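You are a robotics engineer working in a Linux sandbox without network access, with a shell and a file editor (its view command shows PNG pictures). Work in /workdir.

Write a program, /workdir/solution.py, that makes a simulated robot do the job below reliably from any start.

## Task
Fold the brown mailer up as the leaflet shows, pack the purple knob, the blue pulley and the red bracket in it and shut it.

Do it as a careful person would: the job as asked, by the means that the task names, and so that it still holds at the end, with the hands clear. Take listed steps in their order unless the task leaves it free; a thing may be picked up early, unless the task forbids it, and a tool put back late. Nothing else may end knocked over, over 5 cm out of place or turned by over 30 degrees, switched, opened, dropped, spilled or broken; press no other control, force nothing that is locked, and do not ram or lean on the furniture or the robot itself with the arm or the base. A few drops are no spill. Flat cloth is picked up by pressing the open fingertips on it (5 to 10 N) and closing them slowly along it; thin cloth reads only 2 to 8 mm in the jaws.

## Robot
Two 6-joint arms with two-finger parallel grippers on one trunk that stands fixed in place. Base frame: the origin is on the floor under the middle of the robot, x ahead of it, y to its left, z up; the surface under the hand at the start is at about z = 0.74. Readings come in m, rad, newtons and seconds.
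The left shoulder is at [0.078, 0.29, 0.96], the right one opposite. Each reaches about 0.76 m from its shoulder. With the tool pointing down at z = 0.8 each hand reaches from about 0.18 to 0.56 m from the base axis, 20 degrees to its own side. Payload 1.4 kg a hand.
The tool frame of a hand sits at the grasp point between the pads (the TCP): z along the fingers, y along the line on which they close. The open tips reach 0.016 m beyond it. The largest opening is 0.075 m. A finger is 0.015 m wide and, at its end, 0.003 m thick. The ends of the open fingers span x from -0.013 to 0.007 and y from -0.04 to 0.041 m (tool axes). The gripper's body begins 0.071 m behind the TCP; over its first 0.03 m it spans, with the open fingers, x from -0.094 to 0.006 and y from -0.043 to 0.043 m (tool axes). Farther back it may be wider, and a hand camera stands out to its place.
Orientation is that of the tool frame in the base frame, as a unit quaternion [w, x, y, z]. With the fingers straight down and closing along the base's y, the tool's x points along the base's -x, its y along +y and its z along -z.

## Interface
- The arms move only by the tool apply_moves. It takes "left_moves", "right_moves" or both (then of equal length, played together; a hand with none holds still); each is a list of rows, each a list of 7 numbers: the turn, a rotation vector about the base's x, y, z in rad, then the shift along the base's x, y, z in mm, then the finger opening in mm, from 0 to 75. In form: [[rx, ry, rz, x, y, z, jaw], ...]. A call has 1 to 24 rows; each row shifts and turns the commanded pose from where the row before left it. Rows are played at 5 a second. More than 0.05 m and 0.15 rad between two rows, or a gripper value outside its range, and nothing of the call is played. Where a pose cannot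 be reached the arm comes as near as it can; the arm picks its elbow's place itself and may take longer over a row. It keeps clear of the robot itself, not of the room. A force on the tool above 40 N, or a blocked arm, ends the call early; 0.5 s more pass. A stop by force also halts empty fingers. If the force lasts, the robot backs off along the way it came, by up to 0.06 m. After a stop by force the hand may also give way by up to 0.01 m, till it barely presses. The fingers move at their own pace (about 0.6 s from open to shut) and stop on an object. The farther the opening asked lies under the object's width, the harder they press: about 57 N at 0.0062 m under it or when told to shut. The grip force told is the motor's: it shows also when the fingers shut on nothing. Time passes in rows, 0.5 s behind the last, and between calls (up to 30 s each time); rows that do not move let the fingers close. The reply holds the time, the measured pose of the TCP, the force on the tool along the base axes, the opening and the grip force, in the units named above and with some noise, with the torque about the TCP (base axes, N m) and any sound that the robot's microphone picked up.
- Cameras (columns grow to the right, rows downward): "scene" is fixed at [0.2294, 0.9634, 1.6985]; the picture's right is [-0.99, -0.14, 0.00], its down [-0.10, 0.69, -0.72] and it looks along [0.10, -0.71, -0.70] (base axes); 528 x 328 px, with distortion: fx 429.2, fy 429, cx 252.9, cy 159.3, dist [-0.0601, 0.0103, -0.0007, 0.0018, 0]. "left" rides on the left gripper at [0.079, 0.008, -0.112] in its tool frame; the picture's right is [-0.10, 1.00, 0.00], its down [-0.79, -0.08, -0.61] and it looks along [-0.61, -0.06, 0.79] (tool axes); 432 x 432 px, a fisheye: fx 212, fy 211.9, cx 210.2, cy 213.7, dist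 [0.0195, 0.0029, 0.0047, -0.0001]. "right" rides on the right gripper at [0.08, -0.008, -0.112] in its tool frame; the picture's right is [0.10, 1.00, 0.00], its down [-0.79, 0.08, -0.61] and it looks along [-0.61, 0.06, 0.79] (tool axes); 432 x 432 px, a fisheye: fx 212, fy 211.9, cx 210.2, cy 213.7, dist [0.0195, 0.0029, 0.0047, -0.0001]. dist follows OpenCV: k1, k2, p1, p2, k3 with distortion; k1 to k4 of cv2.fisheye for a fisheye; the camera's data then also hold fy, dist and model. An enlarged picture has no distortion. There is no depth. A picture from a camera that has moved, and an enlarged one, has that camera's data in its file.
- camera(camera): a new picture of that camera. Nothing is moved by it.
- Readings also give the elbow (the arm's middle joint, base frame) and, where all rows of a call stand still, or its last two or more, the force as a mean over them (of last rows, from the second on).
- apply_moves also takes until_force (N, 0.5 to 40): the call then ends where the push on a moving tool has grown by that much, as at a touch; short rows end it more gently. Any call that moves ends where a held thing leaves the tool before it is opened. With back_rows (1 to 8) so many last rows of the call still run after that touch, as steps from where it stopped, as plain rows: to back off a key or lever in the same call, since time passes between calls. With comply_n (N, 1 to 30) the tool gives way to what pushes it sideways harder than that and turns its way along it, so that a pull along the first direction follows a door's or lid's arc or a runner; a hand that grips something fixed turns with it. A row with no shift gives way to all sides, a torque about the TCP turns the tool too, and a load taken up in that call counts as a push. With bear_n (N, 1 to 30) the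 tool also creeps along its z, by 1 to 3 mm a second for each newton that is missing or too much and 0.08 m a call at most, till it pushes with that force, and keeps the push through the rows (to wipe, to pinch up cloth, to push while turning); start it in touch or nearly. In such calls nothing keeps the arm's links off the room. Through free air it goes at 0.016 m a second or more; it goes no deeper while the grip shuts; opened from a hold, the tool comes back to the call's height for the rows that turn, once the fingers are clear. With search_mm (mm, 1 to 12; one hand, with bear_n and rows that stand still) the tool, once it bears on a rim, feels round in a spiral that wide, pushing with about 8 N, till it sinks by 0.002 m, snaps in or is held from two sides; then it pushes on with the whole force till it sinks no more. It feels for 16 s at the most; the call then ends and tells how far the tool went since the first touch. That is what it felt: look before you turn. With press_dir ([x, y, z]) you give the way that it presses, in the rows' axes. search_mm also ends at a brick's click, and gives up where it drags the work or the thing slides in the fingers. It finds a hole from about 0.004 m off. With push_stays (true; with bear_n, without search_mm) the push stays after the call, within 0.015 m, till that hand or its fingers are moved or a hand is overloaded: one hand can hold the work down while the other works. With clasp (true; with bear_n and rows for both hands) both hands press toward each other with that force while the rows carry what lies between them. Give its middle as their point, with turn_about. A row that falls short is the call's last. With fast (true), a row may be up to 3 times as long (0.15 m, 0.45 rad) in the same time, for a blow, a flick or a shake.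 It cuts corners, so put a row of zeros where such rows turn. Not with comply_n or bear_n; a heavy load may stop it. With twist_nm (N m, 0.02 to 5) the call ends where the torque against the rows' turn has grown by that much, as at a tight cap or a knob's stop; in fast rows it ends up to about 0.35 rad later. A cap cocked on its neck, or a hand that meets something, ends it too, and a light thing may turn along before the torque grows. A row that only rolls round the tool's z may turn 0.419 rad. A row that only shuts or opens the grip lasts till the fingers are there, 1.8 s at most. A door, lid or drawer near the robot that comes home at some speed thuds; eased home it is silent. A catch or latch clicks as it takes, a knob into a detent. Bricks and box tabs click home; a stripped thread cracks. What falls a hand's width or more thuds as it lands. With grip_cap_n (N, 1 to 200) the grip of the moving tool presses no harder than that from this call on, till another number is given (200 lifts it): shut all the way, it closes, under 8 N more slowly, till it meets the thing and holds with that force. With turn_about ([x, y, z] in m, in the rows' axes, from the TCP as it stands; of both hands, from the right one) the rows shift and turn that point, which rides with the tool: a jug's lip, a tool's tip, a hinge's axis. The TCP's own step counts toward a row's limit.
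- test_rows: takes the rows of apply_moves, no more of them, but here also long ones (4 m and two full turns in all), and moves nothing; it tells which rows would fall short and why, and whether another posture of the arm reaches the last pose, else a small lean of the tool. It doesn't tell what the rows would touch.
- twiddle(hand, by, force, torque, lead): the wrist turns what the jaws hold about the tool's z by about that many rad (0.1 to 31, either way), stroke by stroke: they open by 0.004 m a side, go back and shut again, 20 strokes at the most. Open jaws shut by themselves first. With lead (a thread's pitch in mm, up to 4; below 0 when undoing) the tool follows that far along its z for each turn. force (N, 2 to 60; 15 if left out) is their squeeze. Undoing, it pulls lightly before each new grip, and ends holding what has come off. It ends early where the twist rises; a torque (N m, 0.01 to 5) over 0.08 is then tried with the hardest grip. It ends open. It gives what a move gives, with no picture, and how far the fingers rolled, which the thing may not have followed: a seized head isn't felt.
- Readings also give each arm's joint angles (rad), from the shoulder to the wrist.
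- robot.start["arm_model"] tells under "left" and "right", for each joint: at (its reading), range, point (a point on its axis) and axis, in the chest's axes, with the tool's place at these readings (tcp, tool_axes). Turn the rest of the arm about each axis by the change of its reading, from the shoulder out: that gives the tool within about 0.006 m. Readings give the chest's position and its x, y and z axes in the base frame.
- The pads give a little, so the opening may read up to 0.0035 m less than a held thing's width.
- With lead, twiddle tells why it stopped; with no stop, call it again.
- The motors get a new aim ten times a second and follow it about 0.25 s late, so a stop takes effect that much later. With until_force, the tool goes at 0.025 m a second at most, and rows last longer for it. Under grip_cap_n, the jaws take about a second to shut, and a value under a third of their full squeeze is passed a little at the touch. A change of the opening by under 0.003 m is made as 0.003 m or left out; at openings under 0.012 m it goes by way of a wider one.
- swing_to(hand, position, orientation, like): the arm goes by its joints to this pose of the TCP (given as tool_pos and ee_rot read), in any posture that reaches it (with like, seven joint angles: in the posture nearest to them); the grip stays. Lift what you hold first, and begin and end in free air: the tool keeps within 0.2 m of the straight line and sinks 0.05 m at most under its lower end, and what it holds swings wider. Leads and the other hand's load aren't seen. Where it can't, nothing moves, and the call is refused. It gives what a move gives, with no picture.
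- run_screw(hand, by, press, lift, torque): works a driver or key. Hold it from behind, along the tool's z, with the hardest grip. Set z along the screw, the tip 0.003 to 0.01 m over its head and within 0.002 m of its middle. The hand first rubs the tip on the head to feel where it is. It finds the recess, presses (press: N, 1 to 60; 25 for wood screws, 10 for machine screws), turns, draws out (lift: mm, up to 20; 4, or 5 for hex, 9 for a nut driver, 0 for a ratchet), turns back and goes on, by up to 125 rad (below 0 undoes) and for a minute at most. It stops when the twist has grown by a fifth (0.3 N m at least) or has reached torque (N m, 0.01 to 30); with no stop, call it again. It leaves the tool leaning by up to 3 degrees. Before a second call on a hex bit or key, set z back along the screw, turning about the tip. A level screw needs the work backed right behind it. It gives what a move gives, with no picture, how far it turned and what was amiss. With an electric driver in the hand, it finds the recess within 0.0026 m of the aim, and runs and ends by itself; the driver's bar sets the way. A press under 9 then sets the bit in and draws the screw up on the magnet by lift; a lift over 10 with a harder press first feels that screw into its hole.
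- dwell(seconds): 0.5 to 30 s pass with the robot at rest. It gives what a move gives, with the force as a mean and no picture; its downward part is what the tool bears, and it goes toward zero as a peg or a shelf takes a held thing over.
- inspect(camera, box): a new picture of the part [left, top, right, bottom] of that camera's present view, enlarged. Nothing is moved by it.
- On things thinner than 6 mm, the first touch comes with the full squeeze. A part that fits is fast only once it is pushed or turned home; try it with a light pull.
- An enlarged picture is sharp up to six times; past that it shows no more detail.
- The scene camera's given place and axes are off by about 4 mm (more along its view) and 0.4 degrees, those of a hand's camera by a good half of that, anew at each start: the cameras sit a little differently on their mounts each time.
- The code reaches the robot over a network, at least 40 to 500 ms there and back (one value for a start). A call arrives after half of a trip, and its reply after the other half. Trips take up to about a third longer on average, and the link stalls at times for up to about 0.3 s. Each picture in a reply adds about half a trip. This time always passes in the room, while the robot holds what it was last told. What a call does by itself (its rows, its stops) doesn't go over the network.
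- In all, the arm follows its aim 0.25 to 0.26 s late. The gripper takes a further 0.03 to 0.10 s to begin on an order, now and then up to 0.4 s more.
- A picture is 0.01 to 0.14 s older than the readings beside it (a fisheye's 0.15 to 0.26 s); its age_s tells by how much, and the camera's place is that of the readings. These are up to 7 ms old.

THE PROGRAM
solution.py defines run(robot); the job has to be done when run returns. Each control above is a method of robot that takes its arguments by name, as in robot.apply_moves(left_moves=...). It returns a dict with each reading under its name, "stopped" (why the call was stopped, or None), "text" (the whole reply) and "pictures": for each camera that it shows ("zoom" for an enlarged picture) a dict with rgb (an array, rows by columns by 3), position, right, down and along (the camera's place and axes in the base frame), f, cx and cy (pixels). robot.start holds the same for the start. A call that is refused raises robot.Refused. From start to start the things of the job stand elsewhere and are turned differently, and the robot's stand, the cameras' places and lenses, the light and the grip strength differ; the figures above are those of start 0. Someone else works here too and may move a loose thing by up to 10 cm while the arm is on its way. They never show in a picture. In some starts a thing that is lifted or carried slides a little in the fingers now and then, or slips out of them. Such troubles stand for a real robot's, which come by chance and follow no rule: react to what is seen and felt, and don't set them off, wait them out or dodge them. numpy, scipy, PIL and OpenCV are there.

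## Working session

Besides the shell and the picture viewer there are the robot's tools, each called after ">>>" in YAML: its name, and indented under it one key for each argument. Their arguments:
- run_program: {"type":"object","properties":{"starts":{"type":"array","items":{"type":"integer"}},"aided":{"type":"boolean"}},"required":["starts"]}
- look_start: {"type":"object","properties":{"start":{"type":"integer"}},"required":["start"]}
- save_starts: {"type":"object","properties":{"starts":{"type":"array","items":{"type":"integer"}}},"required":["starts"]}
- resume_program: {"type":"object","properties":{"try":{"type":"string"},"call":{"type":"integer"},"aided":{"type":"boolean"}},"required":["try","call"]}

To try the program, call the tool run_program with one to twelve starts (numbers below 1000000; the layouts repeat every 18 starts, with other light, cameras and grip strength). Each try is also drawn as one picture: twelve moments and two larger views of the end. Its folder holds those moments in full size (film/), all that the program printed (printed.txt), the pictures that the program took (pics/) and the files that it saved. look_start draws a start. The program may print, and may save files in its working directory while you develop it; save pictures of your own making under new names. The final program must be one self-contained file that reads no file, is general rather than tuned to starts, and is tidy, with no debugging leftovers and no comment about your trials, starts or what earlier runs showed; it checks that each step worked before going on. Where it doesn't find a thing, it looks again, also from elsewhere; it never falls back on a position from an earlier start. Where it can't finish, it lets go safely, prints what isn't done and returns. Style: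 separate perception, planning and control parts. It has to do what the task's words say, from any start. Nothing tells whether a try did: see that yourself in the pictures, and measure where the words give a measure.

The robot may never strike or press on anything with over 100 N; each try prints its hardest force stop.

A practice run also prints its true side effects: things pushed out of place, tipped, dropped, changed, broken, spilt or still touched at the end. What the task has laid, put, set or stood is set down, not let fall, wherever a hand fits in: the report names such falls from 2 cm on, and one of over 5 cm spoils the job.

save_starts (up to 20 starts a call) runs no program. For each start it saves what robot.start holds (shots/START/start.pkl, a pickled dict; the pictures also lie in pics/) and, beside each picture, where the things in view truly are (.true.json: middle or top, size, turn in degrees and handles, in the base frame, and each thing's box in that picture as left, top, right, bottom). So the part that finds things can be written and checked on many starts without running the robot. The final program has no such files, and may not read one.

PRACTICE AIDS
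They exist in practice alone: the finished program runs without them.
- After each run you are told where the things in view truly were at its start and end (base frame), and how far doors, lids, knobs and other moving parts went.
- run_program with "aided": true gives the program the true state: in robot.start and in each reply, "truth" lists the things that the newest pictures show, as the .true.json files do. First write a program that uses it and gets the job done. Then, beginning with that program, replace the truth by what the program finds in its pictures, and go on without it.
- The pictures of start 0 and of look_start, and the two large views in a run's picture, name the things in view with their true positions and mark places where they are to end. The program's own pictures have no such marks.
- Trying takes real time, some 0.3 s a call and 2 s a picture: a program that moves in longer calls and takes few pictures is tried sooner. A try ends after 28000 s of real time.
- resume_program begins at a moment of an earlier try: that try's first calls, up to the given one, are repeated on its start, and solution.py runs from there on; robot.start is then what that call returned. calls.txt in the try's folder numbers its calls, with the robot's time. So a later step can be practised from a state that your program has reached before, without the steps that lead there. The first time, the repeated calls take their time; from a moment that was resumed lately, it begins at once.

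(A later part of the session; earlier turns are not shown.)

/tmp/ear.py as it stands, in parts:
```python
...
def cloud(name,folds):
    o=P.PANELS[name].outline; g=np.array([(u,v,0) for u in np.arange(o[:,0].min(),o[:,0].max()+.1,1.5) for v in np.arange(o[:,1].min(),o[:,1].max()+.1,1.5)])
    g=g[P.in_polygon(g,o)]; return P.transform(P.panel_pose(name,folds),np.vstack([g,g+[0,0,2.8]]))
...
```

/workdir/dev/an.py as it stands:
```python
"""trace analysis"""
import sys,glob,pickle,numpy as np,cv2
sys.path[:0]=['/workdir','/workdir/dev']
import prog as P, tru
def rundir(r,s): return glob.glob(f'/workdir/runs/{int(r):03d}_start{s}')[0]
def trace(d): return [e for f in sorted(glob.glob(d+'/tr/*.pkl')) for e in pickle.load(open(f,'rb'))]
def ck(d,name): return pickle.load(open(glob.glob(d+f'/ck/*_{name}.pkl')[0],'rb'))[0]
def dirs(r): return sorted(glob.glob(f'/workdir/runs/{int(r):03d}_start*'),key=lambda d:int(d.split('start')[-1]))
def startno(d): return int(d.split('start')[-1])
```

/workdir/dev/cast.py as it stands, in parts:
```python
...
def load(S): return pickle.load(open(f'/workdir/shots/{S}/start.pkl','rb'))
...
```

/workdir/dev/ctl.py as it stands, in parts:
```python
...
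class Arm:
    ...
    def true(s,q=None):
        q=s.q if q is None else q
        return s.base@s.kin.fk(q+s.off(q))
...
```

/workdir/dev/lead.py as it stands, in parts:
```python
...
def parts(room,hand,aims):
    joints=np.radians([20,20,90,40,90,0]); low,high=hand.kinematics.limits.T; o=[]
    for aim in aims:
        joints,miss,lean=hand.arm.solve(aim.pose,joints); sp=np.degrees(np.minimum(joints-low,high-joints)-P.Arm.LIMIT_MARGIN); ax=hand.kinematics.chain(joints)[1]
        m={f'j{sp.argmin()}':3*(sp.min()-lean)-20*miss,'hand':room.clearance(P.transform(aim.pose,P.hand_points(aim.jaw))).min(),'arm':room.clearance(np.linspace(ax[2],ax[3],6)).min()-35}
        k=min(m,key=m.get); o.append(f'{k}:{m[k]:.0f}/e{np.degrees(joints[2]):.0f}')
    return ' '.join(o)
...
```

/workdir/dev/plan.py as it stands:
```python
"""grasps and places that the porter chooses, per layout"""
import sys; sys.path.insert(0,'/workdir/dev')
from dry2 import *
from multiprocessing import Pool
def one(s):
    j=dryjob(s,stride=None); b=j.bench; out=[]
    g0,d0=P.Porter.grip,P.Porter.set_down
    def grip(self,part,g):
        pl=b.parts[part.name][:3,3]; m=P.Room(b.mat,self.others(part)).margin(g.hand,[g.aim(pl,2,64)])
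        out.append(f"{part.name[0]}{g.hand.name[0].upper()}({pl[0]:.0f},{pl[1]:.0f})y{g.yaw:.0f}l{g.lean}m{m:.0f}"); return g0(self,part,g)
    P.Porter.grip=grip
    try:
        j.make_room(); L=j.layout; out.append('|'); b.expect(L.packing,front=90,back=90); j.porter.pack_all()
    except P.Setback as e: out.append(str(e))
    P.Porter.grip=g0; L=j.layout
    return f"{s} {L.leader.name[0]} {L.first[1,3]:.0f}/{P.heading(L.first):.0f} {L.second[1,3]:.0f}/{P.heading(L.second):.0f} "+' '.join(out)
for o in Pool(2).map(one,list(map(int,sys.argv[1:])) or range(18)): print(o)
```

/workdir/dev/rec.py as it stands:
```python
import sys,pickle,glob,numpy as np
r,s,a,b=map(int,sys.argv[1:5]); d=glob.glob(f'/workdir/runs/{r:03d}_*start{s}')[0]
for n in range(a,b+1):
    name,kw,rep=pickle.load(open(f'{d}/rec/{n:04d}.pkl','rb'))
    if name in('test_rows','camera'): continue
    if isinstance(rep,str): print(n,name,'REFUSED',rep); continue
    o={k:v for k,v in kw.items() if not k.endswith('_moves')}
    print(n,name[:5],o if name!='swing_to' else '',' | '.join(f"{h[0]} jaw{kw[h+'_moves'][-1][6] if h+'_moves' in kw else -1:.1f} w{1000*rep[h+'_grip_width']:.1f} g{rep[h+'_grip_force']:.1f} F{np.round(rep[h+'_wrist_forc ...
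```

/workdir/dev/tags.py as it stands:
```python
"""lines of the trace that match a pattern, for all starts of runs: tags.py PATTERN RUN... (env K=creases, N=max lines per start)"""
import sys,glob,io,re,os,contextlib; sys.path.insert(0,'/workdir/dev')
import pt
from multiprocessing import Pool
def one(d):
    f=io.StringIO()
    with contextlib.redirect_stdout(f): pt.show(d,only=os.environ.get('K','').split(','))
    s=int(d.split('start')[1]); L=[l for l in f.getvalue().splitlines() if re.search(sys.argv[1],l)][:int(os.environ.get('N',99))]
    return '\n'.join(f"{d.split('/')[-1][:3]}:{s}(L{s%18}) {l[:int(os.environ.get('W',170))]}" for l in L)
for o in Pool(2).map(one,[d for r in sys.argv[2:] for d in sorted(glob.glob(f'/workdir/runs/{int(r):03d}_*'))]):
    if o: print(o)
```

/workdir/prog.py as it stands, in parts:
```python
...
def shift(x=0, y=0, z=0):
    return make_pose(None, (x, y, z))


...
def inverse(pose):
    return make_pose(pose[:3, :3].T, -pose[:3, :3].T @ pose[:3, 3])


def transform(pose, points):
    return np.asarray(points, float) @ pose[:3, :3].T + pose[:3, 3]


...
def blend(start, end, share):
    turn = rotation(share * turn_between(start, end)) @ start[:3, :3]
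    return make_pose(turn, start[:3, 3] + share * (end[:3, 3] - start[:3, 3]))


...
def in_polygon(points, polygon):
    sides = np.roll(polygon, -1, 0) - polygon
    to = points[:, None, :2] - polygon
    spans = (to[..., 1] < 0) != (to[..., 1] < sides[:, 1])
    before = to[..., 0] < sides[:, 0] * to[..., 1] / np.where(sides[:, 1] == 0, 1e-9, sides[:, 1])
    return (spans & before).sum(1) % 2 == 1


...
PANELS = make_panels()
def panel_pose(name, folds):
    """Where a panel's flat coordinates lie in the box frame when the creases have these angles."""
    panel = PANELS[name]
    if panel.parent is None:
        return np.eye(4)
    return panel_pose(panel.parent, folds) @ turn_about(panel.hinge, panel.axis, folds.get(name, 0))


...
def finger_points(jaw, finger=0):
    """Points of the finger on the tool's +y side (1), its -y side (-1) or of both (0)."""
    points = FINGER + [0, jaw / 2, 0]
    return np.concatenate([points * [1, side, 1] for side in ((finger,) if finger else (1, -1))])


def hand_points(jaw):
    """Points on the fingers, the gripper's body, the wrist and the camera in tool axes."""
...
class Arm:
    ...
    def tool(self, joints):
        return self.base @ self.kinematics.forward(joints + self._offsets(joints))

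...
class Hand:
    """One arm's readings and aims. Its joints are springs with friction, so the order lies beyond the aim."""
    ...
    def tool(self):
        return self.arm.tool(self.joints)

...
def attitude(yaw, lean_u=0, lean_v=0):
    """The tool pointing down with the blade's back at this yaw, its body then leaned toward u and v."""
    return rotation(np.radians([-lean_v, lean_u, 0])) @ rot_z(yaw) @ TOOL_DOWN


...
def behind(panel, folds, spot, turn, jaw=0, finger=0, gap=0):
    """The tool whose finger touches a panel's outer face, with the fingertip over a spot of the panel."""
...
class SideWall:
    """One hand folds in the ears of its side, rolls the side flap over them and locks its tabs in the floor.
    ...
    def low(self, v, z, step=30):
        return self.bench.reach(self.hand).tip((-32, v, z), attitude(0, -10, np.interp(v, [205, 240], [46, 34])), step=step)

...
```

View /workdir/view/a.png

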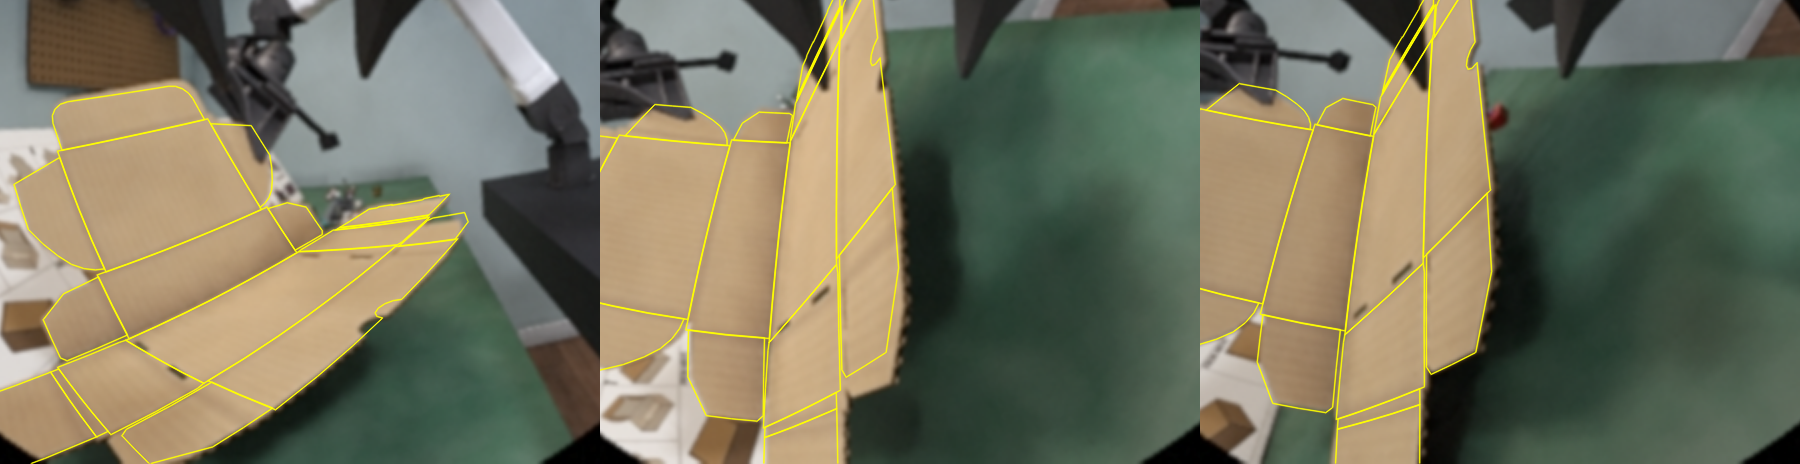

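```bash
cd /workdir && W=300 python3 dev/tags.py 'LOOK (fork_front|fold_front)' 68 73 | awk '{k=$1; s[k]=s[k]"  "$7" "$(NF-1)" "$NF} END{for(k in s) print k,s[k]}' | sort | cut -c1-200; W=300 python3 dev/tags.py 'LOOK.* 0\.[0-7][0-9]$' 73 | awk '{print $1,$2,$5,$7,$(NF-1),$NF}'
```

```text
068:36(L0)   d[3,12,-10,1,-3,1] 118 0.85  d[-5,11,-3,0,-1,-1] 91 0.78
068:40(L4)   d[-6,10,0,0,-1,0] 110 0.81  d[-10,13,0,0,-1,0] 95 0.75
068:41(L5)   d[12,-8,-2,0,-1,-1] 74 0.68  d[12,-6,0,0,-1,0] 57 0.71
068:42(L6)   d[5,3,-1,0,-2,0] 103 0.82  d[-2,6,1,0,-1,0] 67 0.68
068:43(L7)   d[2,-9,0,0,-1,1] 101 0.71  d[1,-11,0,0,0,-1] 115 0.77
068:47(L11)   d[-8,-4,-5,1,0,3] 121 0.82  d[-11,-5,-2,0,0,0] 115 0.82
068:48(L12)   d[-3,-14,1,0,-1,2] 131 0.79  d[-5,-14,2,0,0,0] 130 0.82
068:49(L13)   d[21,11,-5,1,-2,3] 121 0.77  d[15,12,-3,0,-1,-1] 109 0.73
068:52(L16)   d[6,9,1,0,-1,0] 120 0.76  d[5,7,2,0,-1,-1] 106 0.82
068:53(L17)   d[7,11,-2,0,-1,0] 135 0.83  d[4,9,0,0,-1,-1] 138 0.85
073:139456(L10)   d[-2,3,0,0,-1,-2] 113 0.81  d[-3,2,-1,0,-1,0] 109 0.69
073:158851(L1)   d[-2,4,0,0,0,0] 108 0.78  d[-6,7,0,0,0,0] 88 0.70
073:248038(L16)   d[5,0,2,0,-1,2] 111 0.74  d[3,-1,2,0,0,0] 106 0.83
073:301257(L9)   d[7,10,-5,0,-2,0] 122 0.77  d[10,12,-7,0,-2,-1] 82 0.74
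073:448177(L13)   d[5,1,-2,1,-1,2] 123 0.74  d[4,0,-2,0,-1,-1] 130 0.78
073:557447(L5)   d[5,-12,-1,0,-1,-1] 109 0.78  d[2,-10,1,0,0,0] 100 0.79
073:671817(L3)   d[15,3,5,0,-1,-1] 112 0.82  d[14,5,5,0,-1,-1] 95 0.77
073:74798(L8)   d[-3,-2,-4,-1,0,-2] 112 0.84  d[-7,1,-2,0,0,0] 83 0.72
073:768998(L2)   d[3,4,-5,-1,-2,-2] 88 0.75  d[3,4,-5,-1,-2,-2] 71 0.60  d[-4,1,-1,0,-2,0] 102 0.89  d[-7,2,1,-1,-1,0] 91 0.78
073:898035(L15)   d[8,-2,0,0,-1,0] 113 0.98  d[2,-2,1,0,-1,0] 153 0.95
073:139456(L10) 158 fork_front:1740 d[-3,2,-1,0,-1,0] 109 0.69
073:139456(L10) 171 hold_mailer:1928 d[2,-6,6,-3,0,-1] 131 0.77
073:158851(L1) 141 fold_front:1711 d[-2,4,0,0,0,0] 108 0.78
073:158851(L1) 144 fork_front:1740 d[-6,7,0,0,0,0] 88 0.70
073:248038(L16) 144 fold_front:1711 d[5,0,2,0,-1,2] 111 0.74
073:301257(L9) 120 crease_back:1697 d[-4,4,17,-8,0,1] 87 0.67
073:301257(L9) 123 fold_front:1711 d[7,10,-5,0,-2,0] 122 0.77
073:301257(L9) 126 fork_front:1740 d[10,12,-7,0,-2,-1] 82 0.74
073:448177(L13) 123 fold_front:1711 d[5,1,-2,1,-1,2] 123 0.74
073:448177(L13) 126 fork_front:1740 d[4,0,-2,0,-1,-1] 130 0.78
073:557447(L5) 144 fold_front:1711 d[5,-12,-1,0,-1,-1] 109 0.78
073:557447(L5) 147 fork_front:1740 d[2,-10,1,0,0,0] 100 0.79
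073:671817(L3) 134 fork_front:1740 d[14,5,5,0,-1,-1] 95 0.77
073:74798(L8) 126 fork_front:1740 d[-7,1,-2,0,0,0] 83 0.72
073:768998(L2) 159 fold_front:1711 d[3,4,-5,-1,-2,-2] 88 0.75
073:768998(L2) 162 fork_front:1740 d[3,4,-5,-1,-2,-2] 71 0.60
073:768998(L2) 180 fork_front:1740 d[-7,2,1,-1,-1,0] 91 0.78
073:768998(L2) 193 hold_mailer:1928 d[-4,-20,13,-6,0,-1] 113 0.74
```

```bash
cd /workdir && cat dev/dry2.py; cat dev/dryall.py; time python3 dev/plan.py | cut -c1-170
```

```text
"""kinematic dry run of prog.py's steps with clearances"""
import sys,os,pickle,importlib,numpy as np,cv2
sys.path[:0]=['/workdir','/workdir/dev']
import prog as P, fast, tru
from geo import app,inv
ROOM={0:(0,0),1:(0,-100),2:(50,-150),3:(100,-50),4:(0,-50),5:(50,-150),6:(50,0),7:(0,-100),8:(0,-50),9:(50,0),10:(0,50),11:(0,-100),12:(0,-50),13:(100,-50),14:(50,0),16:(0,0),17:(50,-100)}
def room(s): return P.shift(*ROOM[s]) if s in ROOM else P.make_pose(P.rot_z(45),(0,0,0))@P.shift(50,-50)
SAMP={k:fast._samples(v.outline) for k,v in P.PANELS.items()}
LAB=np.concatenate([[k]*len(v) for k,v in SAMP.items()])
def cloud(box): return np.concatenate([app(box.panel(k),v) for k,v in SAMP.items()])
def allowed(tag,h):
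    f=tag.split(':')[0]; a=['floor']; own=lambda *k:[h.own(x) for x in k]
    if h.hold: a+={'wing':own('wing'),'front wall':['front'],'side wall':own('inner','outer','top'),'lid':['lid']+own('wing')}.get(h.hold.thing,[])
    if f in('pry_wing','pinch_raised_wing'): a+=own('wing')+['lid']
    if f in('fork_front','fold_front','take_front_wall'): a+=['front']+own('wing')
    if f in('lift_flap','seat_tabs','roll','lock','take_side_wall','fold_first','slide_by_wall'): a+=own('inner','outer','top')
    if f in('hold_lid','bend_wing','nudge_back','bend_flaps'): a+=own('wing')+['lid']
    if f in('bend_tuck','shut'): a+=['lid','tuck']
    return a
class Robot:
    def __init__(s,start): s.start=pickle.load(open(f'/workdir/shots/{start}/start.pkl','rb'))
class DryDriver(P.Driver):
    def move(s,aims,wait=0,grip=200):
        s.paths=paths=s._paths(aims,wait); s.orders={}
        for h,path in paths.items():
            s.orders[h]=o=h.orders(path); h.aim,h.order=path[-1],o[-1]; h.joints=h.order.joints; h.width=max(h.aim.jaw,40 if grip==10 or (h.hold and h.hold.thing in s.partnames) else 8.4)
        s.rows+=len(path)+5; s.clicks+=1
    rows=0; partnames=[p.name for p in P.PARTS]
    def dwell(s,t): s.rows+=5*t
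    def restate(s,h): pass
    def is_clear(s,h,aims):
        try: o=h.orders(s._paths({h:aims},0)[h])
        except P.Setback: return False
        for x in o:
            pts=fast.Hand(h.name,h.arm.tool(x.joints),x.jaw).points()
            if np.hypot(np.maximum(pts[:,0]-160,0),np.maximum(pts[:,2]-850,0)).min()<12: return False
        return True
class DryBench(P.Bench):
    def __init__(s,start,quiet=False,stride=2):
        super().__init__(Robot(start)); s.driver=DryDriver(s.driver.robot); s.hands=s.driver.hands; s.start=start; s.quiet=quiet; s.stride=stride
        t=tru.start_truth(start); s.box=P.Box(tru.flat_box(P,t['brown mailer'])); s.pics=0; s.low=[]; s.worst={}; s.tag=''; s.frames=[]; s.lines=[]
        for p in P.PARTS: q=t[p.name]; s.parts[p.name]=P.on_table(1000*q['centre'][0],1000*q['centre'][1],q['yaw'])
    def look(s,hands,spread=P.ON_TABLE,others=()): s.pics+=len(hands); return []
    def confirm_hold(s,hand,thing,widths): hand.hold=P.Hold(thing,0,None); hand.width=40 if thing in s.parts else hand.width
    def move(s,aims,wait=0,pose=None,grip=200,**folds):
        f=sys._getframe(1)
        while f.f_code.co_name in('move','bend','release','look_out'): f=f.f_back
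        tag=f'{f.f_code.co_name}:{f.f_lineno}'; before=s.box; super().move(aims,wait,pose,grip,**folds); after=s.box
        if s.stride is None: return
        paths,orders=s.driver.paths,s.driver.orders; n=len(next(iter(paths.values()))); m={}; R=inv(room(s.start))
        for i in sorted(set(range(0,n-wait,s.stride))|{n-1}):
            w=min(1,(i+1)/(n-wait)); box=P.Box(P.blend(before.pose,after.pose,w),{k:before[k]+w*(after[k]-before[k]) for k in after.folds})
            Q=cloud(box); HS=[]; rep={}
            for h in s.hands:
                q,jaw=(orders[h][i].joints,paths[h][i].jaw) if h in paths else (h.order.joints,h.aim.jaw); T=h.arm.tool(q); jaw=max(jaw,40) if h.hold and h.hold.thing in s.parts else jaw; H=fast.Hand(h.name,T,jaw); H.pts=pts=H.points(); HS.append(H); c=h.name[0]
                if h not in paths and pose is None and not folds: continue
                rep[c+'.joint']=H.margin()
                if h in paths: rep[c+'.lean']=6-np.degrees(np.linalg.norm(P.turn_between(T,paths[h][i].pose)))-(0 if rep[c+'.joint']<4 else -9)
                for k,d in H.parts(Q).items():
                    if k in('f+','f-'): d=np.where(np.isin(LAB,allowed(tag,h)),99,d)
                    j=d.argmin(); rep[f'{c}.{k}/{LAB[j]}']=d[j]-1.4+(10 if k in('f+','f-') else 0)
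                Z=app(inv(T),pts)[:,2]; rep[c+'.tbl']=pts[Z<-25,2].min()-740
                rep[c+'.plat']=np.hypot(np.maximum(pts[:,0]-160,0),np.maximum(pts[:,2]-850,0)).min()-25
                r=app(R,pts); rep[c+'.driver']=fast.sd_cyl(r,(490,440,740),(490,440,875),18).min(); rep[c+'.gear']=fast.sd_box(r,(335,450),(-480,-278),(740,823)).min()
                for nm,M in s.parts.items():
                    if not(h.hold and h.hold.thing==nm) and tag.split(':')[0] not in('grip','set_down','put_aside'): rep[c+'.'+nm[0]+'part']=np.maximum(np.linalg.norm(pts[:,:2]-M[:2,3],axis=1)-26,pts[:,2]-760).min()
                s.low.append((tag,h.name,box.pose,pts[pts[:,2]<740+140]))
            for k,d in HS[0].parts(HS[1].pts).items(): rep['hh.'+k]=d.min()-4
            s.low.append((tag,'card',box.pose,Q[Q[:,2]<740+30]))
            r=app(R,Q); rep['card.gear']=fast.sd_box(r,(335,450),(-480,-278),(740,823)).min(); rep['card.plat']=np.hypot(np.maximum(Q[:,0]-160,0),np.maximum(787-Q[:,2],0)).min()
            for k,v in rep.items():
                if v<m.get(k,(1e9,))[0]: m[k]=(v,i)
            if tag in os.environ.get('V','').split(',') and i==n-1: s.render(tag,box,HS)
        best={}
        for k,(v,i) in sorted(m.items(),key=lambda t:t[1][0]):
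            g=k[:2]+k.split('/')[-1] if '/' in k else k[:2] if k[:2]=='hh' else k
            if v<(12 if k[:2]=='hh' else 3.5 if 'joint' in k else 3 if 'lean' in k else 7) and g not in best:
                best[g]=f'{k}:{v:.0f}@{i}'; kk=(tag,g)
                if v<s.worst.get(kk,(1e9,))[0]: s.worst[kk]=(v,k)
        if best:
            s.lines.append(f'{tag} n{n} '+' '.join(best.values()))
            if not s.quiet: print(s.lines[-1])
    def render(s,tag,box,HS,views=((180,5),(270,5),(180,89)),size=400):
        ims=[]; I=inv(P.laid_flat(box.pose))
        for az,el in views:
            V=np.array([[0,1,0],[0,0,-1],[-1,0,0]])@P.rot_y(el)@P.rot_z(-az); im=np.full((size,size,3),255,np.uint8); sc=size/640
            pr=lambda X:(app(I,X)-[0,0,130 if el<45 else 0])@V.T*sc+[size/2,size/2,0]
            Qs=[pr(L) for L in P.OUTLINE.polygons(box)]
            for Q in Qs: cv2.fillPoly(im,[np.int32(Q[:,:2])],(170,205,230))
            for Q in Qs: cv2.polylines(im,[np.int32(Q[:,:2])],True,(30,60,110),1)
            for H in HS:
                for p in pr(H.pts): cv2.circle(im,(int(p[0]),int(p[1])),0,(0,0,200) if H.h=='left' else (200,0,0),1)
            cv2.putText(im,tag,(4,16),0,0.5,(0,0,0),1); ims.append(im)
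        s.frames.append(np.hstack(ims)); cv2.imwrite('/workdir/view/a.png',np.vstack(s.frames))
def ready(b):
    x,y=b.box.pose[:2,3]; c=P.on_table(max(330,x+30),np.clip(y,-60,100)); st=b.stride; b.stride=None
    b.move({h:[P.Reach(h,c).pose(P.make_pose(P.TOOL_DOWN,(0,170,210)),75,step=40)] for h in b.hands}); b.stride=st

def dryjob(s,quiet=True,stride=3):
    """the job on a surveyed bench"""
    real=pickle.load(open('/workdir/dev/benches.pkl','rb'))[s]; b=DryBench(s,quiet,stride); b.mat=real.mat; ready(b)
    j=P.Job.__new__(P.Job); j.bench=b; j.done=1; j.porter=None
    P.Porter.sight=lambda self,part,hand,within:self.bench.parts[part.name]
    grip0=P.Porter.grip
    return j
import sys; sys.path.insert(0,'/workdir/dev')
from dry2 import *
import dry2
from multiprocessing import Pool
def one(s):
    j=dryjob(s); b=j.bench; err=''
    for name,step in j.steps()[1:int(os.environ.get('N',99))]:
        try: step()
        except P.Setback as e: err=f'{name}: {e}'; break
    return s,err,{(tag,k):v for (tag,g),(v,k) in b.worst.items()},b.driver.rows/5
if __name__=='__main__':
    S=list(map(int,sys.argv[1:])) or list(range(18)); W={}
    for s,err,w,t in Pool(2).map(one,S):
        if err: print(s,err)
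        for (tag,k),v in w.items():
            if v<float(os.environ.get('T',0)): W.setdefault((tag,k[2:] if k[1]=='.' else k),[]).append(f'{s}{k[0] if k[1]=="." else ""}:{v:.0f}')
    for (tag,k),v in sorted(W.items(),key=lambda t:int(t[0][0].split(':')[1])): print(tag,k,*v[:6],len(v) if len(v)>6 else '')
    print('t',t)
0 l 0/-0 80/-0 pL(479,291)y20l28m15 bR(318,-201)y-60l28m29 rR(453,-226)y-50l38m15 | pL(580,300)y20l28m14 bR(520,-300)y-20l14m18 rR(580,-220)y-20l28m49
1 r 0/-0 -100/-0 pL(526,186)y0l28m15 bR(433,-296)y0l28m15 rR(284,-303)y70l14m22 | pL(580,180)y0l28m15 bR(520,-380)y-80l28m14 rR(280,-340)y60l14m16
2 r -35/-0 -145/-0 pL(512,137)y60l28m15 bR(494,-355)y0l28m15 rR(346,-380)y-31l28m25 pL(580,140)y40l38m15 | pL(620,140)y20l38m11 bR(520,-400)y-100l38m17 rR(360,-420)y-40l2
3 r 25/-0 -60/-0 bR(462,-197)y0l28m32 rR(375,-237)y62l28m17 | pL(637,262)y20l38m5 bR(620,-200)y20l28m45 rR(320,-340)y-100l28m15
4 r 20/-0 -45/-0 pL(521,238)y80l28m25 bR(534,-234)y0l28m47 | pL(580,220)y20l28m25 bR(580,-240)y0l28m31 rR(287,-295)y56l0m9
5 r -30/-0 -140/-0 pL(529,101)y0l28m45 bR(413,-350)y-20l28m15 rR(512,-269)y-24l28m31 | pL(580,140)y0l28m15 bR(500,-380)y-80l38m15 rR(580,-240)y20l28m57
6 r 80/-0 0/-0 pL(469,276)y0l28m25 bR(396,-212)y0l28m15 rR(497,-188)y-62l28m47 | pL(580,280)y20l28m25 bR(300,-260)y-80l28m27 rR(560,-240)y-40l28m14
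7 l -100/-0 0/-0 pL(511,165)y0l28m35 bR(425,-283)y0l28m25 rR(344,-264)y-78l28m49 | pL(580,180)y0l28m15 bR(500,-340)y0l28m15 rR(300,-360)y-80l28m15
8 r 20/-0 -85/-0 bR(521,-147)y20l28m16 rR(489,-226)y-36l28m46 | pL(536,225)y0l28m15 bR(580,-240)y20l28m15 rR(560,-340)y-20l28m15
9 l 0/-0 65/-0 pL(509,237)y0l28m55 rR(389,-203)y-36l28m15 | pL(580,280)y20l28m15 bR(555,-232)y0l28m15 rR(300,-260)y-60l28m17
10 r 125/-0 15/-0 pL(406,378)y100l38m15 bR(563,-15)y0l38m25 rR(371,-174)y91l0m20 | pL(520,360)y80l28m15 bR(560,-180)y0l28m15 rR(500,-260)y-90l28m10
11 l -85/-0 0/-0 pL(511,213)y80l28m25 bR(536,-252)y0l28m35 rR(425,-301)y-89l28m46 | pL(580,200)y20l28m15 bR(560,-320)y0l28m15 rR(300,-360)y-80l28m15
12 l -60/-0 20/-0 bR(280,-224)y80l28m13 rR(534,-237)y-6l28m39 | pL(619,214)y0l28m25 bR(300,-320)y-60l28m11 rR(580,-240)y0l28m71
13 r -5/-6 -105/-0 bR(572,-274)y-20l28m14 rR(464,-272)y70l0m15 | pL(638,151)y0l38m54 bR(640,-320)y-20l28m17 rR(540,-300)y60l0m10
14 r 80/-0 0/-0 pL(488,296)y40l28m15 bR(379,-214)y-40l28m17 rR(459,-208)y-60l38m15 | pL(580,280)y20l28m25 bR(320,-280)y-80l28m15 rR(560,-240)y0l28m15
15 r 180/-6 95/-0 pL(203,532)y-20l0m-22 bL(420,90)y0l28m27 rR(350,-79)y15l-12m9 | pL(580,340)y60l38m21 bL(600,240)y-20l28m59 rR(560,-280)y100l0m2
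16 l 0/-0 80/-0 pL(506,277)y0l28m25 bR(436,-224)y-80l28m15 rR(216,-187)y-22l-12m-11 | pL(580,300)y20l28m14 bR(520,-260)y-20l28m15 rR(280,-260)y80l14m6
17 l -105/-0 0/-0 bR(263,-311)y-60l-12m15 rR(521,-280)y19l28m31 | pL(559,200)y20l38m5 bR(260,-340)y-100l38m1 rR(560,-320)y0l28m29
real	0m49.247s
user	1m23.930s
sys	0m0.160s
```

```bash
cd /workdir && T=8 N=6 python3 dev/dryall.py 15 10 17 7 | grep -E "plat|joint|lean|gear" | head -70; grep -n "def crease_back\|def fold_front\|def pry_wing\|def fold_ear\b\|def lift_flap" prog.py
```

```text
pry_wing:1610 lean 15r:-4 
pry_wing:1621 lean 15r:-10 
pry_wing:1626 lean 15r:-13 
pry_wing:1629 gear 15r:-14 
pry_wing:1629 lean 15r:-10 
crease_back:1687 plat 15r:-13 10r:4 
crease_back:1690 plat 15r:5 
fold_front:1707 lean 15l:-4 
fork_front:1739 lean 15l:-5 
fork_front:1743 lean 15l:-0 
lift_flap:1845 card.gear 15:-3 
lift_flap:1846 card.gear 15:-3 
lift_flap:1847 card.gear 15:-0 
lift_flap:1849 gear 10r:7 
pick:2060 plat 15l:1 
grip:2078 plat 15l:-12 
grip:2079 plat 15l:-9 
grip:2083 plat 15l:-6 
set_down:2092 gear 7r:4 
set_down:2096 gear 7r:4 
put_aside:2120 plat 15l:-8 
1606:    def pry_wing(self):
1665:    def crease_back(self):
1700:    def fold_front(self):
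1784:    def fold_ear(self, ear, approach, retreat, farthest, seconds):
1838:    def lift_flap(self):
```

```bash
cd /workdir && python3 dev/lead.py 898035 139456; python3 dev/rec.py 73 898035 88 94;  python3 dev/rec.py 73 530601 88 98; python3 - <<'E'
import json
for t in json.load(open('/workdir/shots/898035/pics/000_scene.true.json'))['things']:
    if 'mailer' not in t['name'] or 'leaf' in t['name']: print(t['name'],t.get('centre'),t.get('size'),t.get('yaw'),t.get('foot_top_z'))
E
```

```text
898035 [249. 257.] 18 right
    l -97 hand:-15/e121 hand:-88/e95 hand:-97/e97 hand:-71/e102 hand:-26/e122 | j2:-52/e33 hand:11/e57 hand:9/e58
    r -60 j2:-60/e33 hand:-6/e75 hand:-15/e73 hand:15/e68 hand:75/e96 | hand:42/e121 hand:11/e161 hand:9/e163
139456 [279. 171.] 5 right
    l -55 hand:25/e110 hand:-46/e93 hand:-55/e95 hand:-25/e100 hand:-22/e121 | j2:52/e50 hand:11/e92 hand:9/e93
    r 19 j2:49/e49 hand:65/e92 hand:65/e91 hand:75/e89 hand:109/e123 | hand:105/e117 hand:11/e162 hand:9/e163
88 apply {} l jaw0.0 w0.0 g42.4 F[3 1 0] | r jaw46.0 w46.2 g0.0 F[-2 -2  0]  
92 apply {} l jaw0.0 w0.0 g41.9 F[-1  0 -1] | r jaw46.0 w46.2 g0.0 F[ 0 -1  0] stopped in row 8 (right hand): the force on the tool passed its limit at 40 N (the readings are from after the stop); the commanded pose is now the measured one 
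94 apply {} l jaw30.0 w30.1 g0.1 F[ 0 -2 -2] | r jaw58.2 w58.2 g0.0 F[6 6 0]  
88 apply {} l jaw0.0 w0.0 g42.6 F[1 0 0] | r jaw46.0 w46.2 g0.0 F[2 2 1]  
92 apply {} l jaw0.0 w0.0 g42.3 F[ 0 -1 19] | r jaw46.0 w46.2 g0.1 F[-1 -1  6]  
94 apply {} l jaw0.0 w0.0 g41.6 F[-1  0 17] | r jaw46.0 w46.2 g0.1 F[ 7  9 -1]  
96 apply {} l jaw0.0 w0.0 g42.2 F[-1  0 17] | r jaw0.0 w2.2 g54.8 F[-4 -5  2]  
98 apply {} l jaw0.0 w0.0 g41.7 F[ 0  0 17] | r jaw0.0 w2.2 g55.4 F[-3 -3  2]  
purple knob [0.203, 0.532, 0.75] [0.044, 0.046, 0.02] 65.0 [0.74, 0.76]
blue pulley [0.42, 0.09, 0.75] [0.042, 0.042, 0.02] 65.0 [0.74, 0.759]
red bracket [0.35, -0.079, 0.75] [0.044, 0.044, 0.02] 15.0 [0.74, 0.76]
```

>>> look_start:
  start: 898035

```text
t: 0.0
left_tool_pos: [0.2714, 0.3718, 1.0033]
left_ee_rot: [0.001, 0.008, 1.0, 0.003]
left_wrist_force: [-0.1, -0.7, 1.1]
left_moment: [0.01, 0.0, 0.01]
left_grip_width: 0.075
left_grip_force: 0.1
left_joint angles: [-0.267, -0.028, 0.0, 1.759, 1.405, 1.578, -0.283]
left_elbow: [0.0721, 0.303, 1.224]
right_tool_pos: [0.2719, 0.0132, 0.9531]
right_ee_rot: [-0.001, -0.002, 1.0, 0.004]
right_wrist_force: [0.3, -0.6, -0.3]
right_moment: [0.02, -0.03, 0.08]
right_grip_width: 0.075
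right_grip_force: 0.1
right_joint angles: [0.883, 0.52, 0.0, 1.276, 1.342, 1.564, 0.88]
right_elbow: [0.1559, -0.183, 1.1891]
chest position: [0.0002, -0.0001, 0.96]
chest axes: [[1.0, 0.0, 0.0], [0.0, 1.0, 0.0], [0.0, 0.0, 1.0]]
pictures: runs/075_start898035/pics/000_scene.png, runs/075_start898035/pics/000_right.png, runs/075_start898035/pics/000_left.png
```

View /workdir/runs/075_start898035/pics/000_scene.png

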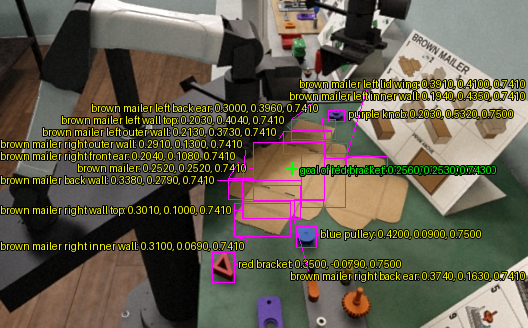

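```bash
cd /workdir && cat > /tmp/a.py <<'E'
import sys,pickle,glob; sys.path[:0]=['/workdir','/workdir/dev']
import an,numpy as np; P=an.P
np.set_printoptions(precision=1,suppress=True,linewidth=200)
seen={}
for e in an.trace(an.rundir(73,898035)):
    for t in e.get('truth') or []:
        if 'mailer' not in t['name'] and 'centre' in t: seen.setdefault((t['name'],round(t['centre'][1],1) if 'spacer' in t['name'] else 0),t)
for t in seen.values(): print(t['name'],t['centre'],t['size'],t.get('yaw'),t.get('foot_top_z'))
for s in (898035,530601):
  for n in (88,92):
    name,kw,r=pickle.load(open(an.rundir(73,s)+f'/rec/{n:04d}.pkl','rb')); print(s,n,np.degrees(r['right_joint angles']),np.array(r['right_tool_pos'])*1000,np.array(r['right_elbow'])*1000)
    if n==92: print(np.array(kw['right_moves'])[:10]*[57,57,57,1,1,1,1])
E
python3 /tmp/a.py
```

```text
purple knob [0.203, 0.532, 0.75] [0.044, 0.046, 0.02] 65.0 [0.74, 0.76]
blue pulley [0.42, 0.09, 0.75] [0.042, 0.042, 0.02] 65.0 [0.74, 0.759]
red bracket [0.35, -0.079, 0.75] [0.044, 0.044, 0.02] 15.0 [0.74, 0.76]
crank [0.506, -0.003, 0.766] [0.06, 0.02, 0.046] 135.0 [0.743, 0.789]
spool pinion [0.546, 0.057, 0.774] [0.027, 0.027, 0.061] -45.0 [0.744, 0.805]
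bearing plate [0.523, -0.141, 0.744] [0.188, 0.044, 0.009] -45.0 [0.74, 0.749]
red hex driver [0.071, 0.615, 0.818] [0.025, 0.025, 0.142] -45.0 [0.747, 0.889]
tool stand [0.016, 0.624, 0.763] [0.13, 0.1, 0.046] -45.0 [0.74, 0.786]
stripped gearwheel [-0.004, 0.67, 0.763] [0.026, 0.026, 0.031] -45.0 [0.748, 0.779]
crank gear [0.595, 0.007, 0.783] [0.052, 0.052, 0.079] -45.0 [0.744, 0.823]
gear holder [0.575, -0.02, 0.747] [0.192, 0.105, 0.015] -45.0 [0.74, 0.755]
double gear [0.653, -0.051, 0.774] [0.052, 0.052, 0.061] -45.0 [0.744, 0.805]
spacer tube [0.57, -0.066, 0.763] [0.016, 0.016, 0.04] -45.0 [0.743, 0.783]
898035 88 [51.6 66.3  0.  33.1 50.4 94.6 33.2] [425.7 179.4 858. ] [ 222.1  -95.  1066. ]
898035 92 [49.9 77.6  0.  32.6 33.5 94.4 31.6] [465.3 196.8 771. ] [ 239.   -87.1 1016.9]
[[  0.4  -0.9  -0.   15.1  -0.2 -23.1  46. ]
 [  1.3  -0.4   0.3   7.9   5.4 -21.4  46. ]
 [  1.   -1.1  -0.2   9.7   3.9 -21.5  46. ]
 [  1.3  -1.3  -0.2   9.6   3.9 -21.5  46. ]
 [ -0.1   0.1  -0.   -0.6   0.4  -7.6  46. ]
 [ -0.1   0.1  -0.   -0.5   0.3  -7.6  46. ]
 [ -5.6   4.3   0.1 -18.1 -21.9 -36.6  46. ]
 [  0.   -0.   -0.   -0.2   0.3   1.1  46. ]
 [  0.   -0.   -0.   -0.1   0.2   0.9  46. ]
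 [  0.   -0.   -0.   -0.1   0.2   0.7  46. ]]
530601 88 [51.5 64.8  0.  33.6 50.4 94.7 32.9] [427.6 179.  870.1] [ 221.1  -97.  1071.9]
530601 92 [49.7 77.7  0.  32.8 33.6 94.3 31.5] [465.1 194.9 768.8] [ 240.2  -88.  1016.1]
[[  0.4  -0.9  -0.   15.   -0.1 -23.   46. ]
 [  1.3  -0.4   0.3   7.8   5.5 -21.3  46. ]
 [  1.   -1.1  -0.2   9.7   4.  -21.4  46. ]
 [  1.3  -1.3  -0.2   9.6   4.  -21.5  46. ]
 [ -0.1   0.1  -0.   -0.6   0.5  -7.5  46. ]
 [ -0.1   0.1  -0.   -0.5   0.4  -7.5  46. ]
 [ -5.6   4.3   0.1 -18.1 -21.8 -36.5  46. ]
 [  0.   -0.   -0.   -0.2   0.3   1.2  46. ]
 [  0.   -0.   -0.   -0.1   0.3   0.9  46. ]
 [  0.   -0.   -0.   -0.1   0.2   0.7  46. ]]
```

```bash
cd /workdir && cat dev/ed.py && cat > /tmp/a.py <<'E'
import sys; sys.path[:0]=['/workdir','/workdir/dev','/tmp']
import prog as P, numpy as np, ear
np.set_printoptions(precision=0,suppress=True,linewidth=200)
for back in (75,85):
  for a in (-45,-20,0,30,90,150):
    T=ear.tool(back,a); pts=P.transform(T,P.hand_points(0)); low=pts[pts[:,2]<70]
    body=P.transform(T,[[-96,-46,-61],[-96,46,-61],[8,-46,-61],[8,46,-61]])
    print(back,a,'tip',P.transform(T,[0,0,16]),'u',low[:,0].min().round(),low[:,0].max().round(),'v',low[:,1].max().round(),*body)
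E
python3 /tmp/a.py
```

```text
def sub(p,*pairs):
    p='/workdir/src/'+p; s=open(p).read()
    for a,b in zip(pairs[::2],pairs[1::2]):
        assert s.count(a)==1,(p,a,s.count(a)); s=s.replace(a,b)
    open(p,'w').write(s)
def between(p,a,b,new):
    p='/workdir/src/'+p; s=open(p).read(); assert s.count(a)==1,(p,a,s.count(a)); i=s.index(a); j=s.index(b,i) if b else len(s)
    open(p,'w').write(s[:i]+new+s[j:])
75 -45 tip [114. 107.  19.] u 87.0 200.0 v 261.0 [197. 209.  21.] [111. 237.   6.] [162. 138.  89.] [ 75. 167.  74.]
75 -20 tip [100. 127.  23.] u 66.0 177.0 v 281.0 [177. 232.  34.] [ 92. 257.   9.] [138. 160.  98.] [ 53. 185.  72.]
75 0 tip [ 84. 136.  27.] u 46.0 158.0 v 289.0 [158. 243.  43.] [ 74. 266.  13.] [116. 170. 104.] [ 32. 193.  73.]
75 30 tip [ 56. 135.  35.] u 13.0 125.0 v 288.0 [125. 245.  57.] [ 43. 265.  19.] [ 80. 170. 114.] [ -1. 190.  76.]
75 90 tip [ 28. 101.  42.] u -23.0 53.0 v 252.0 [ 84. 214.  75.] [  9. 229.  24.] [ 35. 137. 124.] [-39. 152.  73.]
75 150 tip [46. 59. 37.] u -30.0 63.0 v 208.0 [ 88. 176.  78.] [ 22. 186.  15.] [ 36.  96. 119.] [-29. 106.  55.]
85 -45 tip [107. 110.  28.] u 80.0 193.0 v 264.0 [190. 212.  30.] [104. 241.  15.] [154. 142.  98.] [ 68. 170.  83.]
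85 -20 tip [ 91. 129.  30.] u 57.0 168.0 v 282.0 [168. 234.  41.] [ 83. 259.  16.] [128. 162. 104.] [ 44. 187.  79.]
85 0 tip [ 75. 136.  31.] u 37.0 149.0 v 289.0 [149. 243.  47.] [ 65. 266.  17.] [107. 170. 108.] [ 23. 193.  77.]
85 30 tip [ 49. 134.  33.] u 6.0 118.0 v 287.0 [118. 244.  56.] [ 36. 264.  18.] [ 73. 169. 113.] [ -8. 189.  75.]
85 90 tip [ 22. 101.  36.] u -46.0 78.0 v 252.0 [ 78. 214.  69.] [  3. 229.  18.] [ 29. 137. 118.] [-46. 152.  66.]
85 150 tip [40. 59. 34.] u -36.0 57.0 v 208.0 [ 82. 176.  75.] [ 16. 186.  12.] [ 31.  96. 116.] [-35. 106.  52.]
```

```bash
cd /workdir && cat > /tmp/ear2.py <<'E'
import sys; sys.path[:0]=['/workdir','/workdir/dev','/tmp']
import prog as P, numpy as np, ear, fast
from scipy.spatial import cKDTree
np.set_printoptions(precision=0,suppress=True,linewidth=200)
spot=(P.BACK_U+30,P.WALL_V+42)
def tool(keys,back,a):
    keys=np.array(keys,float); return P.behind('back_ear',dict(back=back,back_ear=a),spot,P.attitude(*(np.interp(a,keys[:,0],keys[:,k]) for k in (1,2,3))))
def report(keys,back):
  for a in (-70,-45,-20,0,20,40,60,90,120,160):
    T=tool(keys,back,a); pts=P.transform(T,P.hand_points(0)); low=pts[pts[:,2]<70]; folds=dict(back=back,back_ear=a,front=88,front_ear=92)
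    H=fast.Hand('left',T,0); o=[]
    for n in('wing','lid','tuck','front_ear','back'):
        d={k:v.min() for k,v in H.parts(ear.cloud(n,folds)[::7]).items()}; k=min(d,key=d.get); o.append(f'{n[:3]}:{k}:{d[k]:.0f}')
    F=P.finger_points(0); loc=P.transform(P.inverse(P.panel_pose('back_ear',folds))@T,F); ins=P.in_polygon(loc,P.PANELS['back_ear'].outline); c=loc[ins][loc[ins,2].argmax()]
    body=P.transform(T,[[-96,-46,-61],[-96,46,-61],[8,-46,-61],[8,46,-61]])
    print(back,a,'tip',P.transform(T,[0,0,16]),'umax',low[:,0].max().round(),'vmax',low[:,1].max().round(),'body z',body[:,2].min().round(),'contact',c[:2]-[P.BACK_U,P.WALL_V],'inside',ins.sum(),*o)
if __name__=='__main__':
  for keys in (P.SideWall.EAR_ATTITUDES['back_ear'],((-65,10,4,44),(-15,10,-6,44),(30,25,-12,44),(90,68,-22,41),(152,68,-33,41))):
    report(keys,80); print()
E
python3 /tmp/ear2.py
```

```text
80 -70 tip [119.  69.  23.] umax 212.0 vmax 223.0 body z 9.0 contact [40. 56.] inside 258 win:cam:1 lid:cam:2 tuc:cam:11 fro:rail-:109 bac:f+:32
80 -45 tip [111. 108.  24.] umax 197.0 vmax 262.0 body z 11.0 contact [41. 55.] inside 202 win:cam:7 lid:cam:30 tuc:cam:34 fro:f+:96 bac:f+:29
80 -20 tip [ 96. 128.  27.] umax 173.0 vmax 282.0 body z 13.0 contact [45. 48.] inside 184 win:cam:19 lid:cam:47 tuc:cam:51 fro:f+:76 bac:f-:26
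80 0 tip [ 80. 136.  29.] umax 153.0 vmax 289.0 body z 15.0 contact [43. 51.] inside 179 win:cam:37 lid:f+:51 tuc:cam:70 fro:f+:65 bac:f+:28
80 20 tip [ 62. 137.  33.] umax 132.0 vmax 290.0 body z 18.0 contact [41. 53.] inside 187 win:f-:29 lid:f+:42 tuc:cam:88 fro:f-:53 bac:f+:26
80 40 tip [ 46. 131.  35.] umax 112.0 vmax 284.0 body z 20.0 contact [31. 42.] inside 214 win:rail+:35 lid:f+:42 tuc:f-:91 fro:f-:42 bac:f+:28
80 60 tip [ 34. 122.  37.] umax 97.0 vmax 274.0 body z 21.0 contact [31. 44.] inside 269 win:rail+:38 lid:f+:49 tuc:f-:101 fro:f+:31 bac:f+:30
80 90 tip [ 25. 101.  39.] umax 50.0 vmax 252.0 body z 21.0 contact [34. 44.] inside 441 win:rail+:41 lid:f-:51 tuc:rail+:103 fro:f+:17 bac:f+:28
80 120 tip [28. 77. 38.] umax 49.0 vmax 227.0 body z 18.0 contact [34. 46.] inside 538 win:rail+:35 lid:f-:41 tuc:rail+:94 fro:f+:12 bac:f-:23
80 160 tip [48. 56. 35.] umax 65.0 vmax 205.0 body z 12.0 contact [30. 37.] inside 511 win:rail+:14 lid:f-:20 tuc:rail+:82 fro:rail-:9 bac:f-:5

80 -70 tip [116.  75.  22.] umax 215.0 vmax 195.0 body z 29.0 contact [47. 44.] inside 230 win:cam:17 lid:palm:42 tuc:palm:68 fro:cam:98 bac:f+:41
80 -45 tip [113. 106.  23.] umax 208.0 vmax 228.0 body z 35.0 contact [43. 53.] inside 205 win:palm:29 lid:f-:39 tuc:palm:84 fro:cam:111 bac:f+:40
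80 -20 tip [ 96. 128.  26.] umax 179.0 vmax 253.0 body z 44.0 contact [39. 57.] inside 197 win:rail+:16 lid:f-:46 tuc:rail+:96 fro:f+:100 bac:f+:27
80 0 tip [ 78. 137.  29.] umax 152.0 vmax 244.0 body z 46.0 contact [37. 57.] inside 197 win:rail+:23 lid:f-:54 tuc:rail+:103 fro:f+:84 bac:f+:27
80 20 tip [ 59. 137.  32.] umax 123.0 vmax 275.0 body z 44.0 contact [43. 49.] inside 207 win:rail+:31 lid:f+:57 tuc:rail+:107 fro:f+:67 bac:f+:31
80 40 tip [ 45. 132.  35.] umax 92.0 vmax 278.0 body z 39.0 contact [32. 42.] inside 232 win:rail+:35 lid:f+:56 tuc:rail+:108 fro:f+:51 bac:f+:32
80 60 tip [ 34. 122.  37.] umax 84.0 vmax 275.0 body z 32.0 contact [33. 43.] inside 280 win:rail+:38 lid:f+:55 tuc:rail+:107 fro:f+:33 bac:f+:30
80 90 tip [ 25. 101.  39.] umax 49.0 vmax 252.0 body z 22.0 contact [34. 44.] inside 441 win:rail+:41 lid:f-:51 tuc:rail+:103 fro:f+:17 bac:f+:28
80 120 tip [28. 77. 38.] umax 49.0 vmax 227.0 body z 19.0 contact [34. 46.] inside 539 win:rail+:35 lid:f-:41 tuc:rail+:94 fro:f+:12 bac:f-:23
80 160 tip [48. 56. 35.] umax 65.0 vmax 205.0 body z 12.0 contact [30. 37.] inside 511 win:rail+:14 lid:f-:20 tuc:rail+:82 fro:rail-:9 bac:f-:5
```

```bash
cd /workdir && cat > /tmp/ear3.py <<'E'
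import sys; sys.path[:0]=['/workdir','/workdir/dev','/tmp']
import prog as P, numpy as np, ear, ear2, fast
np.set_printoptions(precision=0,suppress=True,linewidth=200)
keys=((-65,10,6,44),(-15,10,-4,44),(30,25,-12,44),(90,68,-22,41),(152,68,-33,41))
for back in (68,85):
    for e in (0,-20,-35,-55):
        f=ear2.tool(keys,back,e-20); folds=dict(back=back,back_ear=e); C={n:ear.cloud(n,folds)[::5] for n in('back_ear','wing','lid')}
        A,B=P.shift(-70,60,55)@f,P.shift(0,60,55)@f; out=[]
        for X,Y in((A,B),(B,f)):
            ds=[[min(v.min() for v in fast.Hand('left',P.blend(X,Y,s),0).parts(C[n]).values()) for n in C] for s in np.linspace(0,1,13)]
            out.append(np.min(ds,0))
        print(back,e,'tip',P.transform(f,[0,0,16]),'low',P.transform(f,P.hand_points(0))[:,2].min().round(),*out)
E
python3 /tmp/ear3.py
```

```text
68 0 tip [102. 128.  17.] low 15.0 [49. 51. 69.] [16. 13. 48.]
68 -20 tip [117. 108.  11.] low 9.0 [39. 38. 56.] [15. 12. 34.]
68 -35 tip [122.  91.   9.] low 8.0 [32. 24. 44.] [ 8. 16. 32.]
68 -55 tip [121.  58.  10.] low 8.0 [19. -2. 22.] [ 6.  3. 23.]
85 0 tip [ 93. 128.  29.] low 27.0 [56. 46. 69.] [19. 22. 44.]
85 -20 tip [106. 113.  28.] low 26.0 [48. 34. 59.] [12. 35. 40.]
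85 -35 tip [112.  97.  27.] low 26.0 [41. 23. 48.] [ 9. 22. 43.]
85 -55 tip [112.  73.  27.] low 26.0 [34.  6. 32.] [ 6.  8. 38.]
```

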